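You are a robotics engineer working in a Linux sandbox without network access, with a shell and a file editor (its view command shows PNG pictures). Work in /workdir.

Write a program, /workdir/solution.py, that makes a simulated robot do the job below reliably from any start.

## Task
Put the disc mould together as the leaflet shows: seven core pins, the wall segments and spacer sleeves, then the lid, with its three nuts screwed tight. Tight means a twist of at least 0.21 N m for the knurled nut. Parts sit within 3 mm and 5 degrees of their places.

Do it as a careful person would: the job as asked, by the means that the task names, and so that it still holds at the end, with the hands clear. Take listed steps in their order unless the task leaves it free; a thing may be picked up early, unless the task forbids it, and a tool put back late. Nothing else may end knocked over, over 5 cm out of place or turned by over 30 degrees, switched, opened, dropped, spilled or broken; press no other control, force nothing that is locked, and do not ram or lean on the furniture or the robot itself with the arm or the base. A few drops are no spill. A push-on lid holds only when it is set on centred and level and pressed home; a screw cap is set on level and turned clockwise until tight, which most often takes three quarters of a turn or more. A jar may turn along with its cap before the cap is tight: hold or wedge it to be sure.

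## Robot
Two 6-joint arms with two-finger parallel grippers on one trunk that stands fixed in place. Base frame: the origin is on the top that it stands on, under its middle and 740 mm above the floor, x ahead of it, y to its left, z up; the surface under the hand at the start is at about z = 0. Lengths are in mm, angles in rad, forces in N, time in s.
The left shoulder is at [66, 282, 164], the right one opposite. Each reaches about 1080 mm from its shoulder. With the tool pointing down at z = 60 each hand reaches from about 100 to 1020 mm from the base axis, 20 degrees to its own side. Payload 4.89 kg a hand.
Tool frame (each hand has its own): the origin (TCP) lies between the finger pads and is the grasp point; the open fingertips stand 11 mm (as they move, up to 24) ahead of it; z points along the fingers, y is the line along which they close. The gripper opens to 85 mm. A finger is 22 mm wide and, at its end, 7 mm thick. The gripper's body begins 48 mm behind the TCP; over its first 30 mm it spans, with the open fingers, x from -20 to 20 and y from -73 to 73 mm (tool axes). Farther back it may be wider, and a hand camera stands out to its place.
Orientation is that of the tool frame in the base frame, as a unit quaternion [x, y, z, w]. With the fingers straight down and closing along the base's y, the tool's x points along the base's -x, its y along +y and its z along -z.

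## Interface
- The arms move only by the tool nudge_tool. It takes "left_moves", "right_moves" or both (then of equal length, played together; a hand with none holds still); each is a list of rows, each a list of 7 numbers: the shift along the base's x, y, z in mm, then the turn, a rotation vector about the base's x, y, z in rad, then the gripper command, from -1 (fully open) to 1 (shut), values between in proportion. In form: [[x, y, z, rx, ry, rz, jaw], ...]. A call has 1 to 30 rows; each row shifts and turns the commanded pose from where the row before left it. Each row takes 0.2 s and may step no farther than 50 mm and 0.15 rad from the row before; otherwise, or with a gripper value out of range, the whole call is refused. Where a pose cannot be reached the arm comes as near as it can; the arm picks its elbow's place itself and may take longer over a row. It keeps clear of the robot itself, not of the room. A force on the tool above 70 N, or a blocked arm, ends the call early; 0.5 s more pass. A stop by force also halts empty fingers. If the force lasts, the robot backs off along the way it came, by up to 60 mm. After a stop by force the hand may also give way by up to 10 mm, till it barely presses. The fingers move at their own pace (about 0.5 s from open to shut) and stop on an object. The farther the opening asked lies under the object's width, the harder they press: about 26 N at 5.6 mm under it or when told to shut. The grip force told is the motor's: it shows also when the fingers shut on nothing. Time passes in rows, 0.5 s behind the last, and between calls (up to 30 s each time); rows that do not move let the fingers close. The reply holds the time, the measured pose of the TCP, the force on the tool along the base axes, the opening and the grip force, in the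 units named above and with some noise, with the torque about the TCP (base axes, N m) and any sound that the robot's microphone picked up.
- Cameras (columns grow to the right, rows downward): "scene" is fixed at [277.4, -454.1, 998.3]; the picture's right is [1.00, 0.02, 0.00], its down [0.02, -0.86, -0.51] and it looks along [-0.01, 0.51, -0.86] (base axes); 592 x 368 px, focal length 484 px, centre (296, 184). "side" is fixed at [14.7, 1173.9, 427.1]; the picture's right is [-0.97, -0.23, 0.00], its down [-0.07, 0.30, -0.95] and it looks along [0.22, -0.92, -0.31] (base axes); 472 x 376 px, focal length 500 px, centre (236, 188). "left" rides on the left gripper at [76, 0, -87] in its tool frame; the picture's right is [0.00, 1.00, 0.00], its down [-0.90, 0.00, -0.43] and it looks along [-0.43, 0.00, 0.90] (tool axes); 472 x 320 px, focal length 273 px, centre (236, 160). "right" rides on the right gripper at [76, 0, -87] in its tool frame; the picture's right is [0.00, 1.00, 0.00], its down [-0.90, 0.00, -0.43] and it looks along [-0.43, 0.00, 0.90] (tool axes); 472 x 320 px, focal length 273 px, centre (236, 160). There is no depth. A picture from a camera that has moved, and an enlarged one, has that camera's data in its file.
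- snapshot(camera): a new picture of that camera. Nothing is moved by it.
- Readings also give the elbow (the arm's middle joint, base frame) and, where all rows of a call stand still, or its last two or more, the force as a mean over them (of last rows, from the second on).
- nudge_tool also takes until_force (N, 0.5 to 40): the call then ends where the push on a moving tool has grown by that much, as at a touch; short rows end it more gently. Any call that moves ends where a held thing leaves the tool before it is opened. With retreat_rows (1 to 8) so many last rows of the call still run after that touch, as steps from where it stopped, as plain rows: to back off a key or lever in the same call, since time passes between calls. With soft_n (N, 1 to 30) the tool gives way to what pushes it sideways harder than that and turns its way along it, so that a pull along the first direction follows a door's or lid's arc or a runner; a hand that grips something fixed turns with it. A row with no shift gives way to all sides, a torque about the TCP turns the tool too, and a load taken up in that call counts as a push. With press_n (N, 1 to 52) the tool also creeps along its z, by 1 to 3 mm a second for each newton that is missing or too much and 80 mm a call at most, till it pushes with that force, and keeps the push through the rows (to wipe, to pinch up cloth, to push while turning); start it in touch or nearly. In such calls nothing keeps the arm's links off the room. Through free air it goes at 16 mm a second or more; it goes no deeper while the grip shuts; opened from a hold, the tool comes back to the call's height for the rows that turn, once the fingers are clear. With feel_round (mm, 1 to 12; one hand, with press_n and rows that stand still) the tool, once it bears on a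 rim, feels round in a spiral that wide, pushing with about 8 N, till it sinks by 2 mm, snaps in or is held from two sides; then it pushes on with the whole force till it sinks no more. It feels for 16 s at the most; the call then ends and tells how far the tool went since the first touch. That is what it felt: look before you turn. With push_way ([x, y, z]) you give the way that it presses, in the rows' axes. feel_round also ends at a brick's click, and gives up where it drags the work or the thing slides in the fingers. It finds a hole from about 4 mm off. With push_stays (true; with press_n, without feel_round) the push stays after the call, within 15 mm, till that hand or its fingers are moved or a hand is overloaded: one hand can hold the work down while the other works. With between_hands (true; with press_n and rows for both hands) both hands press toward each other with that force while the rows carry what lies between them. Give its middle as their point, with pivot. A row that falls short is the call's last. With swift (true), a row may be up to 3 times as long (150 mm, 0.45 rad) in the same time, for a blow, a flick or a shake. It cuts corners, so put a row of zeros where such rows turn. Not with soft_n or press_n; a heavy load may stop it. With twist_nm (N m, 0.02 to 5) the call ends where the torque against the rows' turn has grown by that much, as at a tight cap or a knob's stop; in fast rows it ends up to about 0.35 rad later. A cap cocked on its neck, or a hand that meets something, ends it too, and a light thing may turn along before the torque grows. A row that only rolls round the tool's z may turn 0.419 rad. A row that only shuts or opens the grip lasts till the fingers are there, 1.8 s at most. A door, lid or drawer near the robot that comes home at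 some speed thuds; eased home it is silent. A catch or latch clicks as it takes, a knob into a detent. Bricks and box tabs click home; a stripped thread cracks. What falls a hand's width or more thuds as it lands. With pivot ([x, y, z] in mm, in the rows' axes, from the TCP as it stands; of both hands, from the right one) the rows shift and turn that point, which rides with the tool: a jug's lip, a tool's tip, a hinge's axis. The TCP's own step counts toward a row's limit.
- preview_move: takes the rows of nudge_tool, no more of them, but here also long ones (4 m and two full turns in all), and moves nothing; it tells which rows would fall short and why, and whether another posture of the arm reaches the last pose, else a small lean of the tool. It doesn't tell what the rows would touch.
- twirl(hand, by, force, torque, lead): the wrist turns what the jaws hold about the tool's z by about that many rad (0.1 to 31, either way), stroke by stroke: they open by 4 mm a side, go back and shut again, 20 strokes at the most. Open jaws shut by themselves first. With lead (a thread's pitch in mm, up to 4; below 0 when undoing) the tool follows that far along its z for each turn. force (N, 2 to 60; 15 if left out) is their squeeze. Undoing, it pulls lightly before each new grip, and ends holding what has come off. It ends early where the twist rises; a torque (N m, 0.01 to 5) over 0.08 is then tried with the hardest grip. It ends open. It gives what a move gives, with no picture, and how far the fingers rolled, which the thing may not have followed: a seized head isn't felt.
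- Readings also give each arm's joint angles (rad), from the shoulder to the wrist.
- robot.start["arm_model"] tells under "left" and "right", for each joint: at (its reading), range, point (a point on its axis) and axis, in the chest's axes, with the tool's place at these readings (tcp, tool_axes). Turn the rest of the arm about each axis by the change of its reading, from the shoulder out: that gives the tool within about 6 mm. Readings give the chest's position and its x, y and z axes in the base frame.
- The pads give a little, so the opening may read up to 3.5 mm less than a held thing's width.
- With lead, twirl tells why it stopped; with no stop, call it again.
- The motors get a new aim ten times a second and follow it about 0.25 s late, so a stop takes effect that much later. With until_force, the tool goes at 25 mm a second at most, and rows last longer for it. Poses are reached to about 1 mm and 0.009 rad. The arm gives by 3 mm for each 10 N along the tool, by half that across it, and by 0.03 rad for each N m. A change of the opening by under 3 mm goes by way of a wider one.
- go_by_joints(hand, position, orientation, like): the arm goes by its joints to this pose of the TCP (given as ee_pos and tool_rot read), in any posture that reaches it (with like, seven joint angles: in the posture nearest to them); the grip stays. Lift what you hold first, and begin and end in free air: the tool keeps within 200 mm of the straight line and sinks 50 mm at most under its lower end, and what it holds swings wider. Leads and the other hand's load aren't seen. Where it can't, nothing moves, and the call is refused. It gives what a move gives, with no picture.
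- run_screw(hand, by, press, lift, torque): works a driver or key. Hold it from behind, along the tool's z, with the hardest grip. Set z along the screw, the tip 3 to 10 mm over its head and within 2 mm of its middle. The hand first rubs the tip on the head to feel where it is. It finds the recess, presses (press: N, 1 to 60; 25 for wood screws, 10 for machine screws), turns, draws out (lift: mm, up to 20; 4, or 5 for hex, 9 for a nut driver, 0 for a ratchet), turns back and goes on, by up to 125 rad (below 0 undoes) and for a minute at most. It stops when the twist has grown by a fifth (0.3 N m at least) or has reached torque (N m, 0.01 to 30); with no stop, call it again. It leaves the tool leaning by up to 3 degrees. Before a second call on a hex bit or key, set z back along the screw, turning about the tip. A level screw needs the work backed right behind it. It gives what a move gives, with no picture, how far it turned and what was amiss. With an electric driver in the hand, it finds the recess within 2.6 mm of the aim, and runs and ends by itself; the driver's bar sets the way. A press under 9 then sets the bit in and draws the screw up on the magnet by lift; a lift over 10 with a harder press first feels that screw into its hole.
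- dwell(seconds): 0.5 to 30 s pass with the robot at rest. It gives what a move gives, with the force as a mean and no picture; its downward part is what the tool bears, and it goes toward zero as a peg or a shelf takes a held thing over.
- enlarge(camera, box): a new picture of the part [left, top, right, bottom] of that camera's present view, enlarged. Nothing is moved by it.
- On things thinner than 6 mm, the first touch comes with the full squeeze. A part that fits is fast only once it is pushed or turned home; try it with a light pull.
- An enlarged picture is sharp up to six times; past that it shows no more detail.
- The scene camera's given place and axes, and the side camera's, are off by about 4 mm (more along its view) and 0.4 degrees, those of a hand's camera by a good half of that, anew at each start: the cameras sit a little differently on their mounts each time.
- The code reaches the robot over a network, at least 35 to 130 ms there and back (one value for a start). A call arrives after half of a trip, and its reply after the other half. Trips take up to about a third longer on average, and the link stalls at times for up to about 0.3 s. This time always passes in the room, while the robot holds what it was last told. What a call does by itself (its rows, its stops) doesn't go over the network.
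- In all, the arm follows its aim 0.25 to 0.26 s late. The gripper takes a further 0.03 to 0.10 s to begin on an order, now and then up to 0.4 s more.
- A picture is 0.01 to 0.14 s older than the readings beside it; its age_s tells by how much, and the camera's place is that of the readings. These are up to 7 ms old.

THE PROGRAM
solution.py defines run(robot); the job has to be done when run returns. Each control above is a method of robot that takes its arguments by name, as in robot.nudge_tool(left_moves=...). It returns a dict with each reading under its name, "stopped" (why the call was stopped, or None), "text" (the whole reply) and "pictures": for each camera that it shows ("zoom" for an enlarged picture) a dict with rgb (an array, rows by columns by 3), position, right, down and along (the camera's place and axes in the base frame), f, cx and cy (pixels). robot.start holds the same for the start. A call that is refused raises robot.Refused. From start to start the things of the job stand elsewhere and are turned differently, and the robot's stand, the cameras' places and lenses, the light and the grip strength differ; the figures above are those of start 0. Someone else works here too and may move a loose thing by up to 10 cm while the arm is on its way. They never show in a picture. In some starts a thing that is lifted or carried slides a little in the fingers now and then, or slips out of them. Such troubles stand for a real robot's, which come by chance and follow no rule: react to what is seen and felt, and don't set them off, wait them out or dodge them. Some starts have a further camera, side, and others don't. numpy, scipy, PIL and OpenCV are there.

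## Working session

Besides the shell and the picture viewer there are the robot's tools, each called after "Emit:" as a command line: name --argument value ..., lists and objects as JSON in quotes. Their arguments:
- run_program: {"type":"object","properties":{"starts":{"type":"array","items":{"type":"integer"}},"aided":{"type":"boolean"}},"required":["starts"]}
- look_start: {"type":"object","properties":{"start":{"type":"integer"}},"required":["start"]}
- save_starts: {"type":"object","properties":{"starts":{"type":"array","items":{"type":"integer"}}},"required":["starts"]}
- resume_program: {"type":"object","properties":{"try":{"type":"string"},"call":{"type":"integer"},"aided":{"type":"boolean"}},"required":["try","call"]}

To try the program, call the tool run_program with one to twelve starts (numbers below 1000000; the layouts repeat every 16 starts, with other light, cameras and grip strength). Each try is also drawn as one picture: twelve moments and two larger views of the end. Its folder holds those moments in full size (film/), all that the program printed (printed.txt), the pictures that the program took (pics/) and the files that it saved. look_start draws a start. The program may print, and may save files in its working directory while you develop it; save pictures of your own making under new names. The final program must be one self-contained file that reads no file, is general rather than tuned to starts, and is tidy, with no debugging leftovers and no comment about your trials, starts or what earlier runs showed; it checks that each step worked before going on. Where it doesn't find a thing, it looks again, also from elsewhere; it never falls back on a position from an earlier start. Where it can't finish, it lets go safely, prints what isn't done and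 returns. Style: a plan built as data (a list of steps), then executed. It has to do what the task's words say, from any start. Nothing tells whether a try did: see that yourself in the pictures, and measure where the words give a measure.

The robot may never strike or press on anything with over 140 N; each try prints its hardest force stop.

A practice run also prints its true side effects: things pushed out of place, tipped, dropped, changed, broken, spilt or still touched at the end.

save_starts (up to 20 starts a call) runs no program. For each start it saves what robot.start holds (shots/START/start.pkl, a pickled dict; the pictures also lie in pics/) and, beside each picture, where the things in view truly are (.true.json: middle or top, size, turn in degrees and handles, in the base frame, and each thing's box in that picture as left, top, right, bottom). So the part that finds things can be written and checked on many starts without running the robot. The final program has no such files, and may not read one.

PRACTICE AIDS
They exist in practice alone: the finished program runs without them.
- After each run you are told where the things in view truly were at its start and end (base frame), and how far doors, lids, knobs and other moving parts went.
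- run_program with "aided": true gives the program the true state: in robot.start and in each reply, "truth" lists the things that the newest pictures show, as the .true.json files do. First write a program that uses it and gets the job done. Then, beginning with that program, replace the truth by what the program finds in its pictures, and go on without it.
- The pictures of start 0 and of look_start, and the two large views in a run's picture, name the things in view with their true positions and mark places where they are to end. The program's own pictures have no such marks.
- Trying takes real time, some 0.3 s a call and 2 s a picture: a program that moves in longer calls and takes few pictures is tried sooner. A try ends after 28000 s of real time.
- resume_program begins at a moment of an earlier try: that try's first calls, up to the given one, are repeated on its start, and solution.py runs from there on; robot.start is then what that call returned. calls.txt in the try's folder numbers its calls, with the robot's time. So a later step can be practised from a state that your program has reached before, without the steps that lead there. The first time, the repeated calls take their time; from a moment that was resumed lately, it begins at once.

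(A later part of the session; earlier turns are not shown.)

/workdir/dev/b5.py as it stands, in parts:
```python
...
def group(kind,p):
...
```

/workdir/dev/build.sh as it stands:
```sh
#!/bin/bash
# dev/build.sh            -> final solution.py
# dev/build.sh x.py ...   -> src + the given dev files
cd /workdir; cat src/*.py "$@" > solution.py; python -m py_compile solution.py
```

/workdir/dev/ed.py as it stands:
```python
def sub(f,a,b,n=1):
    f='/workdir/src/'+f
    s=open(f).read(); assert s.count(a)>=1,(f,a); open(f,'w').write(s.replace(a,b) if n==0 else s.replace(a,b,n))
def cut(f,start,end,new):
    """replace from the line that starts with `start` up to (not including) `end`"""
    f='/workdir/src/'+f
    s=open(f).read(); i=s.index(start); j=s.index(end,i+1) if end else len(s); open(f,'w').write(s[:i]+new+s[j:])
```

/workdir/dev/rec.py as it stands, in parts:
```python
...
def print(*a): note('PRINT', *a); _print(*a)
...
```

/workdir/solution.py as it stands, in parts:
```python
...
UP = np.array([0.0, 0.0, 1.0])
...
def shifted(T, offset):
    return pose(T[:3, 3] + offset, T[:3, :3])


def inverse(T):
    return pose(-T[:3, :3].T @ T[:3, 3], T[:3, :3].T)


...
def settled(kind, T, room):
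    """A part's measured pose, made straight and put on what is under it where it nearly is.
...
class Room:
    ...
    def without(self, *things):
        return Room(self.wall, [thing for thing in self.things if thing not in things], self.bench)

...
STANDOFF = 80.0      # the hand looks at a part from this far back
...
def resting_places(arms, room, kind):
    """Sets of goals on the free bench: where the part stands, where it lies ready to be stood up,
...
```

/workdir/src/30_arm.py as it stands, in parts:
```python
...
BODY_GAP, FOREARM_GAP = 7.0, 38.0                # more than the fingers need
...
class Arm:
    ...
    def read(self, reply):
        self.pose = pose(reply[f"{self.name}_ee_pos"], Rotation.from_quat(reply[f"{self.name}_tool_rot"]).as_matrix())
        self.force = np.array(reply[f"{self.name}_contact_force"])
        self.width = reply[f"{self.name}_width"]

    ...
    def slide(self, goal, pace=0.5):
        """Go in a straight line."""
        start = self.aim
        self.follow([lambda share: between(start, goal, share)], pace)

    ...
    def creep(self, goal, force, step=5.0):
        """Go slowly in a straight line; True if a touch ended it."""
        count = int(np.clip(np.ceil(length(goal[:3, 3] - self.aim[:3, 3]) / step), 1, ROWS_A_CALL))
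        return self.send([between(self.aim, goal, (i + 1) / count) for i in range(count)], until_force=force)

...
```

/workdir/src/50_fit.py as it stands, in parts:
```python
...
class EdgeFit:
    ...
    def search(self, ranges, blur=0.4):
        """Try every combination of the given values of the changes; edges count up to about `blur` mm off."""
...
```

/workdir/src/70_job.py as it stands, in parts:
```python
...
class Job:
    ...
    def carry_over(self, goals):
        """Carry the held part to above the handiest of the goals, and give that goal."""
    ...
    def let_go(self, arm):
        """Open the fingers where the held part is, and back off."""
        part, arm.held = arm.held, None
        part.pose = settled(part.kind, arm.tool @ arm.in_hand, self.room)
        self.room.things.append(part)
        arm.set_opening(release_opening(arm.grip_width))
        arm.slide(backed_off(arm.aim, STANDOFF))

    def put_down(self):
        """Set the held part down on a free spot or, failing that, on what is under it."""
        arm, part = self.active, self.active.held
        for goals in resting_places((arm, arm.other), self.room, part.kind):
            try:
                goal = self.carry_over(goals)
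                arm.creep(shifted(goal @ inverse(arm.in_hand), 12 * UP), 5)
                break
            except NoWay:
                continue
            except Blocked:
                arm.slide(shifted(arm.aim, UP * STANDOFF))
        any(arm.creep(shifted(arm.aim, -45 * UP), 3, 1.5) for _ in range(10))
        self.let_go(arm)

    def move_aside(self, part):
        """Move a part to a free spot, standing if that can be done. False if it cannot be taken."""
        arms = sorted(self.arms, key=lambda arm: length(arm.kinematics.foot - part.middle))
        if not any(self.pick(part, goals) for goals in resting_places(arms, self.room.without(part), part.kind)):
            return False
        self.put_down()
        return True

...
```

Emit:
run_program --starts '[0,2,6,7,9,14]' --aided true

```text
start 0: the program ran to its end; ended at 1304 s after 642 calls; force stops 0; side effects: none; picture: runs/027_start0/film.png
truly, at the start (base frame, mm): core pin middle [255.0, 14.0, 32.0], turned 90.0 degrees; core pin middle [255.0, -24.0, 32.0], turned 90.0 degrees; core pin middle [255.0, -62.0, 32.0], turned 90.0 degrees; core pin middle [255.0, -100.0, 32.0], turned 90.0 degrees; core pin middle [255.0, -138.0, 32.0], turned 90.0 degrees; core pin middle [255.0, -176.0, 32.0], turned 90.0 degrees; core pin middle [255.0, -214.0, 32.0], turned 90.0 degrees; wall segment middle [380.0, -49.0, 18.0], turned 139.0 degrees; spacer sleeve middle [193.0, -12.0, 18.0], turned 31.0 degrees; wall segment middle [108.0, -125.0, 18.0], turned 63.0 degrees; spacer sleeve middle [401.0, -186.0, 18.0], turned -110.0 degrees; wall segment middle [555.0, -137.0, 18.0], turned 136.0 degrees; spacer sleeve middle [519.0, 103.0, 18.0], turned -46.0 degrees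; mould lid middle [409.0, 453.0, 19.0], turned 92.0 degrees; knurled nut middle [233.0, 99.0, 8.0], turned 102.0 degrees; knurled nut middle [214.0, 301.0, 8.0], turned -180.0 degrees
truly, at the end (base frame, mm): core pin middle [380.0, 200.0, 31.0], turned 101.0 degrees; core pin middle [413.0, 219.0, 31.0], turned 103.0 degrees; core pin middle [347.0, 181.0, 31.0], turned 105.0 degrees; core pin middle [255.0, -100.0, 32.0], turned 90.0 degrees; core pin middle [255.0, -138.0, 32.0], turned 90.0 degrees; core pin middle [255.0, -176.0, 32.0], turned 90.0 degrees; core pin middle [255.0, -214.0, 32.0], turned 90.0 degrees; wall segment middle [444.0, 201.0, 32.0], turned -89.0 degrees; spacer sleeve middle [193.0, -12.0, 18.0], turned 31.0 degrees; wall segment middle [348.0, 256.0, 32.0], turned 30.0 degrees; spacer sleeve middle [401.0, -186.0, 18.0], turned -110.0 degrees; wall segment middle [348.0, 142.0, 35.0], turned -29.0 degrees; spacer sleeve middle [519.0, 103.0, 18.0], turned -46.0 degrees; mould lid middle [500.0, 620.0, 19.0], turned 91.0 degrees; knurled nut middle [233.0, 99.0, 8.0], turned 102.0 degrees; knurled nut middle [214.0, 301.0, 8.0], turned -180.0 degrees
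CASE A
fit lid 1: the lid does not go in
fit lid 1: the lid does not go in
fit lid 1: the lid does not go in
fit lid 1: the lid does not go in
fit lid 1: the lid does not go in
fit lid 1: the lid does not go in
fit lid 1: the lid does not go in
fit lid 1: the lid does not go in
fit lid 1: the lid does not go in
fit lid 1: a lid is not where it was seen
Not done: fit lid 1

start 2: the program ran to its end; ended at 266 s after 113 calls; force stops 0; side effects: none; picture: runs/027_start2/film.png
truly, at the start (base frame, mm): core pin middle [255.0, -86.0, 32.0], turned 90.0 degrees; core pin middle [255.0, -124.0, 32.0], turned 90.0 degrees; core pin middle [255.0, -162.0, 32.0], turned 90.0 degrees; core pin middle [255.0, -200.0, 32.0], turned 90.0 degrees; core pin middle [255.0, -238.0, 32.0], turned 90.0 degrees; core pin middle [255.0, -276.0, 32.0], turned 90.0 degrees; core pin middle [255.0, -314.0, 32.0], turned 90.0 degrees; wall segment middle [121.0, -109.0, 18.0], turned 56.0 degrees; spacer sleeve middle [237.0, -403.0, 18.0], turned 46.0 degrees; wall segment middle [382.0, -390.0, 18.0], turned -11.0 degrees; spacer sleeve middle [644.0, -287.0, 18.0], turned 143.0 degrees; wall segment middle [366.0, -205.0, 18.0], turned -60.0 degrees; spacer sleeve middle [310.0, -55.0, 18.0], turned 33.0 degrees; mould lid middle [460.0, 481.0, 19.0], turned 51.0 degrees; knurled nut middle [195.0, 39.0, 8.0], turned -68.0 degrees; knurled nut middle [385.0, 291.0, 8.0], turned -72.0 degrees
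truly, at the end (base frame, mm): core pin middle [255.0, -86.0, 32.0], turned 90.0 degrees; core pin middle [255.0, -124.0, 32.0], turned 90.0 degrees; core pin middle [255.0, -162.0, 32.0], turned 90.0 degrees; core pin middle [255.0, -200.0, 32.0], turned 90.0 degrees; core pin middle [255.0, -238.0, 32.0], turned 90.0 degrees; core pin middle [255.0, -276.0, 32.0], turned 90.0 degrees; core pin middle [255.0, -314.0, 32.0], turned 90.0 degrees; wall segment middle [121.0, -109.0, 18.0], turned 56.0 degrees; spacer sleeve middle [237.0, -403.0, 18.0], turned 46.0 degrees; wall segment middle [491.0, -397.0, 26.0], turned -133.0 degrees; spacer sleeve middle [644.0, -287.0, 18.0], turned 143.0 degrees; wall segment middle [366.0, -205.0, 18.0], turned -60.0 degrees; spacer sleeve middle [310.0, -55.0, 18.0], turned 33.0 degrees; mould lid middle [460.0, 481.0, 19.0], turned 51.0 degrees; knurled nut middle [195.0, 39.0, 8.0], turned -68.0 degrees; knurled nut middle [385.0, 291.0, 8.0], turned -72.0 degrees
CASE A
prepare: a segment slipped out of the right hand
Not done: prepare, fit pin 1, fit pin 2, fit pin 5, fit segment 1, fit segment 2, fit segment 3, fit lid 1

start 6: the program ran to its end; ended at 672 s after 310 calls; force stops 0; side effects: none; picture: runs/027_start6/film.png
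truly, at the start (base frame, mm): core pin middle [255.0, -36.0, 32.0], turned 90.0 degrees; core pin middle [255.0, -74.0, 32.0], turned 90.0 degrees; core pin middle [255.0, -112.0, 32.0], turned 90.0 degrees; core pin middle [255.0, -150.0, 32.0], turned 90.0 degrees; core pin middle [255.0, -188.0, 32.0], turned 90.0 degrees; core pin middle [255.0, -226.0, 32.0], turned 90.0 degrees; core pin middle [255.0, -264.0, 32.0], turned 90.0 degrees; wall segment middle [344.0, -155.0, 18.0], turned 84.0 degrees; wall segment middle [433.0, -147.0, 18.0], turned -97.0 degrees; spacer sleeve middle [337.0, -367.0, 18.0], turned -33.0 degrees; wall segment middle [579.0, -222.0, 18.0], turned 0.0 degrees; spacer sleeve middle [187.0, -71.0, 18.0], turned -43.0 degrees; mould lid middle [458.0, 556.0, 19.0], turned -101.0 degrees; knurled nut middle [255.0, 324.0, 8.0], turned -136.0 degrees; knurled nut middle [488.0, 260.0, 8.0], turned 17.0 degrees; knurled nut middle [218.0, 212.0, 8.0], turned -25.0 degrees
truly, at the end (base frame, mm): core pin middle [380.0, 150.0, 31.0], turned 120.0 degrees; core pin middle [413.0, 169.0, 31.0], turned 135.0 degrees; core pin middle [347.0, 131.0, 31.0], turned 135.0 degrees; core pin middle [255.0, -150.0, 32.0], turned 90.0 degrees; core pin middle [255.0, -188.0, 32.0], turned 90.0 degrees; core pin middle [255.0, -226.0, 32.0], turned 90.0 degrees; core pin middle [255.0, -264.0, 32.0], turned 90.0 degrees; wall segment middle [347.0, 206.0, 32.0], turned 30.0 degrees; wall segment middle [349.0, 94.0, 32.0], turned 150.0 degrees; spacer sleeve middle [337.0, -367.0, 18.0], turned -33.0 degrees; wall segment middle [444.0, 150.0, 32.0], turned -90.0 degrees; spacer sleeve middle [187.0, -71.0, 18.0], turned -43.0 degrees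; mould lid middle [371.0, 134.0, 69.0], turned 150.0 degrees; knurled nut middle [255.0, 324.0, 8.0], turned -136.0 degrees; knurled nut middle [488.0, 260.0, 8.0], turned 17.0 degrees; knurled nut middle [218.0, 212.0, 8.0], turned -25.0 degrees
CASE B
The mould is together and its nuts are tight.

start 7: the program ran to its end; ended at 601 s after 298 calls; force stops 0; side effects: none; picture: runs/027_start7/film.png
truly, at the start (base frame, mm): core pin middle [255.0, -86.0, 32.0], turned 90.0 degrees; core pin middle [255.0, -124.0, 32.0], turned 90.0 degrees; core pin middle [255.0, -162.0, 32.0], turned 90.0 degrees; core pin middle [255.0, -200.0, 32.0], turned 90.0 degrees; core pin middle [255.0, -238.0, 32.0], turned 90.0 degrees; core pin middle [255.0, -276.0, 32.0], turned 90.0 degrees; core pin middle [255.0, -314.0, 32.0], turned 90.0 degrees; wall segment middle [371.0, -377.0, 18.0], turned -37.0 degrees; spacer sleeve middle [320.0, -152.0, 18.0], turned -81.0 degrees; wall segment middle [403.0, -182.0, 18.0], turned -90.0 degrees; spacer sleeve middle [579.0, -188.0, 18.0], turned -35.0 degrees; wall segment middle [486.0, -155.0, 18.0], turned -87.0 degrees; spacer sleeve middle [57.0, -140.0, 18.0], turned -29.0 degrees; mould lid middle [441.0, 469.0, 19.0], turned 164.0 degrees; knurled nut middle [107.0, 183.0, 8.0], turned -125.0 degrees; knurled nut middle [250.0, 208.0, 8.0], turned 153.0 degrees
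truly, at the end (base frame, mm): core pin middle [380.0, 100.0, 31.0], turned 90.0 degrees; core pin middle [413.0, 119.0, 31.0], turned 90.0 degrees; core pin middle [347.0, 81.0, 31.0], turned 90.0 degrees; core pin middle [255.0, -200.0, 32.0], turned 90.0 degrees; core pin middle [255.0, -238.0, 32.0], turned 90.0 degrees; core pin middle [255.0, -276.0, 32.0], turned 90.0 degrees; core pin middle [255.0, -314.0, 32.0], turned 90.0 degrees; wall segment middle [349.0, 155.0, 32.0], turned 30.0 degrees; spacer sleeve middle [320.0, -152.0, 18.0], turned -81.0 degrees; wall segment middle [444.0, 100.0, 32.0], turned -90.0 degrees; spacer sleeve middle [579.0, -188.0, 18.0], turned -35.0 degrees; wall segment middle [348.0, 44.0, 32.0], turned 150.0 degrees; spacer sleeve middle [57.0, -140.0, 18.0], turned -29.0 degrees; mould lid middle [370.0, 84.0, 69.0], turned 150.0 degrees; knurled nut middle [107.0, 183.0, 8.0], turned -125.0 degrees; knurled nut middle [250.0, 208.0, 8.0], turned 153.0 degrees
CASE B
The mould is together and its nuts are tight.

start 9: the program ran to its end; ended at 612 s after 298 calls; force stops 0; side effects: none; picture: runs/027_start9/film.png
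truly, at the start (base frame, mm): core pin middle [255.0, -386.0, 32.0], turned 90.0 degrees; core pin middle [255.0, -424.0, 32.0], turned 90.0 degrees; core pin middle [255.0, -462.0, 32.0], turned 90.0 degrees; core pin middle [255.0, -500.0, 32.0], turned 90.0 degrees; core pin middle [255.0, -538.0, 32.0], turned 90.0 degrees; core pin middle [255.0, -576.0, 32.0], turned 90.0 degrees; core pin middle [255.0, -614.0, 32.0], turned 90.0 degrees; wall segment middle [214.0, -147.0, 18.0], turned -105.0 degrees; spacer sleeve middle [47.0, -587.0, 18.0], turned 34.0 degrees; wall segment middle [392.0, -456.0, 18.0], turned 87.0 degrees; spacer sleeve middle [468.0, -646.0, 18.0], turned -126.0 degrees; wall segment middle [637.0, -490.0, 18.0], turned 11.0 degrees; spacer sleeve middle [469.0, -536.0, 18.0], turned -139.0 degrees; mould lid middle [409.0, 118.0, 19.0], turned -105.0 degrees; knurled nut middle [184.0, -393.0, 8.0], turned -117.0 degrees; knurled nut middle [214.0, 154.0, 8.0], turned -25.0 degrees
truly, at the end (base frame, mm): core pin middle [380.0, -200.0, 31.0], turned 105.0 degrees; core pin middle [413.0, -181.0, 31.0], turned 106.0 degrees; core pin middle [347.0, -219.0, 31.0], turned -60.0 degrees; core pin middle [255.0, -500.0, 32.0], turned 90.0 degrees; core pin middle [255.0, -538.0, 32.0], turned 90.0 degrees; core pin middle [255.0, -576.0, 32.0], turned 90.0 degrees; core pin middle [255.0, -614.0, 32.0], turned 90.0 degrees; wall segment middle [445.0, -200.0, 32.0], turned -90.0 degrees; spacer sleeve middle [47.0, -587.0, 18.0], turned 34.0 degrees; wall segment middle [348.0, -145.0, 32.0], turned 30.0 degrees; spacer sleeve middle [468.0, -646.0, 18.0], turned -126.0 degrees; wall segment middle [349.0, -255.0, 32.0], turned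 150.0 degrees; spacer sleeve middle [469.0, -536.0, 18.0], turned -139.0 degrees; mould lid middle [399.0, -200.0, 69.0], turned -90.0 degrees; knurled nut middle [184.0, -393.0, 8.0], turned -117.0 degrees; knurled nut middle [214.0, 154.0, 8.0], turned -25.0 degrees
CASE B
The mould is together and its nuts are tight.

start 14: the program ran to its end; ended at 288 s after 104 calls; force stops 0; side effects: none; picture: runs/027_start14/film.png
truly, at the start (base frame, mm): core pin middle [255.0, -36.0, 32.0], turned 90.0 degrees; core pin middle [255.0, -74.0, 32.0], turned 90.0 degrees; core pin middle [255.0, -112.0, 32.0], turned 90.0 degrees; core pin middle [255.0, -150.0, 32.0], turned 90.0 degrees; core pin middle [255.0, -188.0, 32.0], turned 90.0 degrees; core pin middle [255.0, -226.0, 32.0], turned 90.0 degrees; core pin middle [255.0, -264.0, 32.0], turned 90.0 degrees; wall segment middle [340.0, -82.0, 18.0], turned -89.0 degrees; spacer sleeve middle [69.0, 61.0, 18.0], turned 97.0 degrees; wall segment middle [523.0, -161.0, 18.0], turned -169.0 degrees; spacer sleeve middle [183.0, -191.0, 18.0], turned 83.0 degrees; wall segment middle [365.0, -377.0, 18.0], turned 150.0 degrees; spacer sleeve middle [627.0, -264.0, 18.0], turned 67.0 degrees; mould lid middle [396.0, 442.0, 19.0], turned -80.0 degrees; knurled nut middle [221.0, 505.0, 8.0], turned 29.0 degrees; knurled nut middle [129.0, 200.0, 8.0], turned -129.0 degrees
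truly, at the end (base frame, mm): core pin middle [255.0, -36.0, 32.0], turned 90.0 degrees; core pin middle [255.0, -74.0, 32.0], turned 90.0 degrees; core pin middle [255.0, -112.0, 32.0], turned 90.0 degrees; core pin middle [255.0, -150.0, 32.0], turned 90.0 degrees; core pin middle [255.0, -188.0, 32.0], turned 90.0 degrees; core pin middle [255.0, -226.0, 32.0], turned 90.0 degrees; core pin middle [255.0, -264.0, 32.0], turned 90.0 degrees; wall segment middle [340.0, -82.0, 18.0], turned -89.0 degrees; spacer sleeve middle [69.0, 61.0, 18.0], turned 97.0 degrees; wall segment middle [515.0, -167.0, 18.0], turned 120.0 degrees; spacer sleeve middle [183.0, -191.0, 18.0], turned 83.0 degrees; wall segment middle [365.0, -377.0, 18.0], turned 150.0 degrees; spacer sleeve middle [627.0, -264.0, 18.0], turned 67.0 degrees; mould lid middle [396.0, 442.0, 19.0], turned -80.0 degrees; knurled nut middle [221.0, 505.0, 8.0], turned 29.0 degrees; knurled nut middle [129.0, 200.0, 8.0], turned -129.0 degrees
CASE B
prepare: a segment is not where it was seen
Not done: prepare, fit pin 1, fit pin 2, fit pin 5, fit segment 1, fit segment 2, fit segment 3, fit lid 1
```

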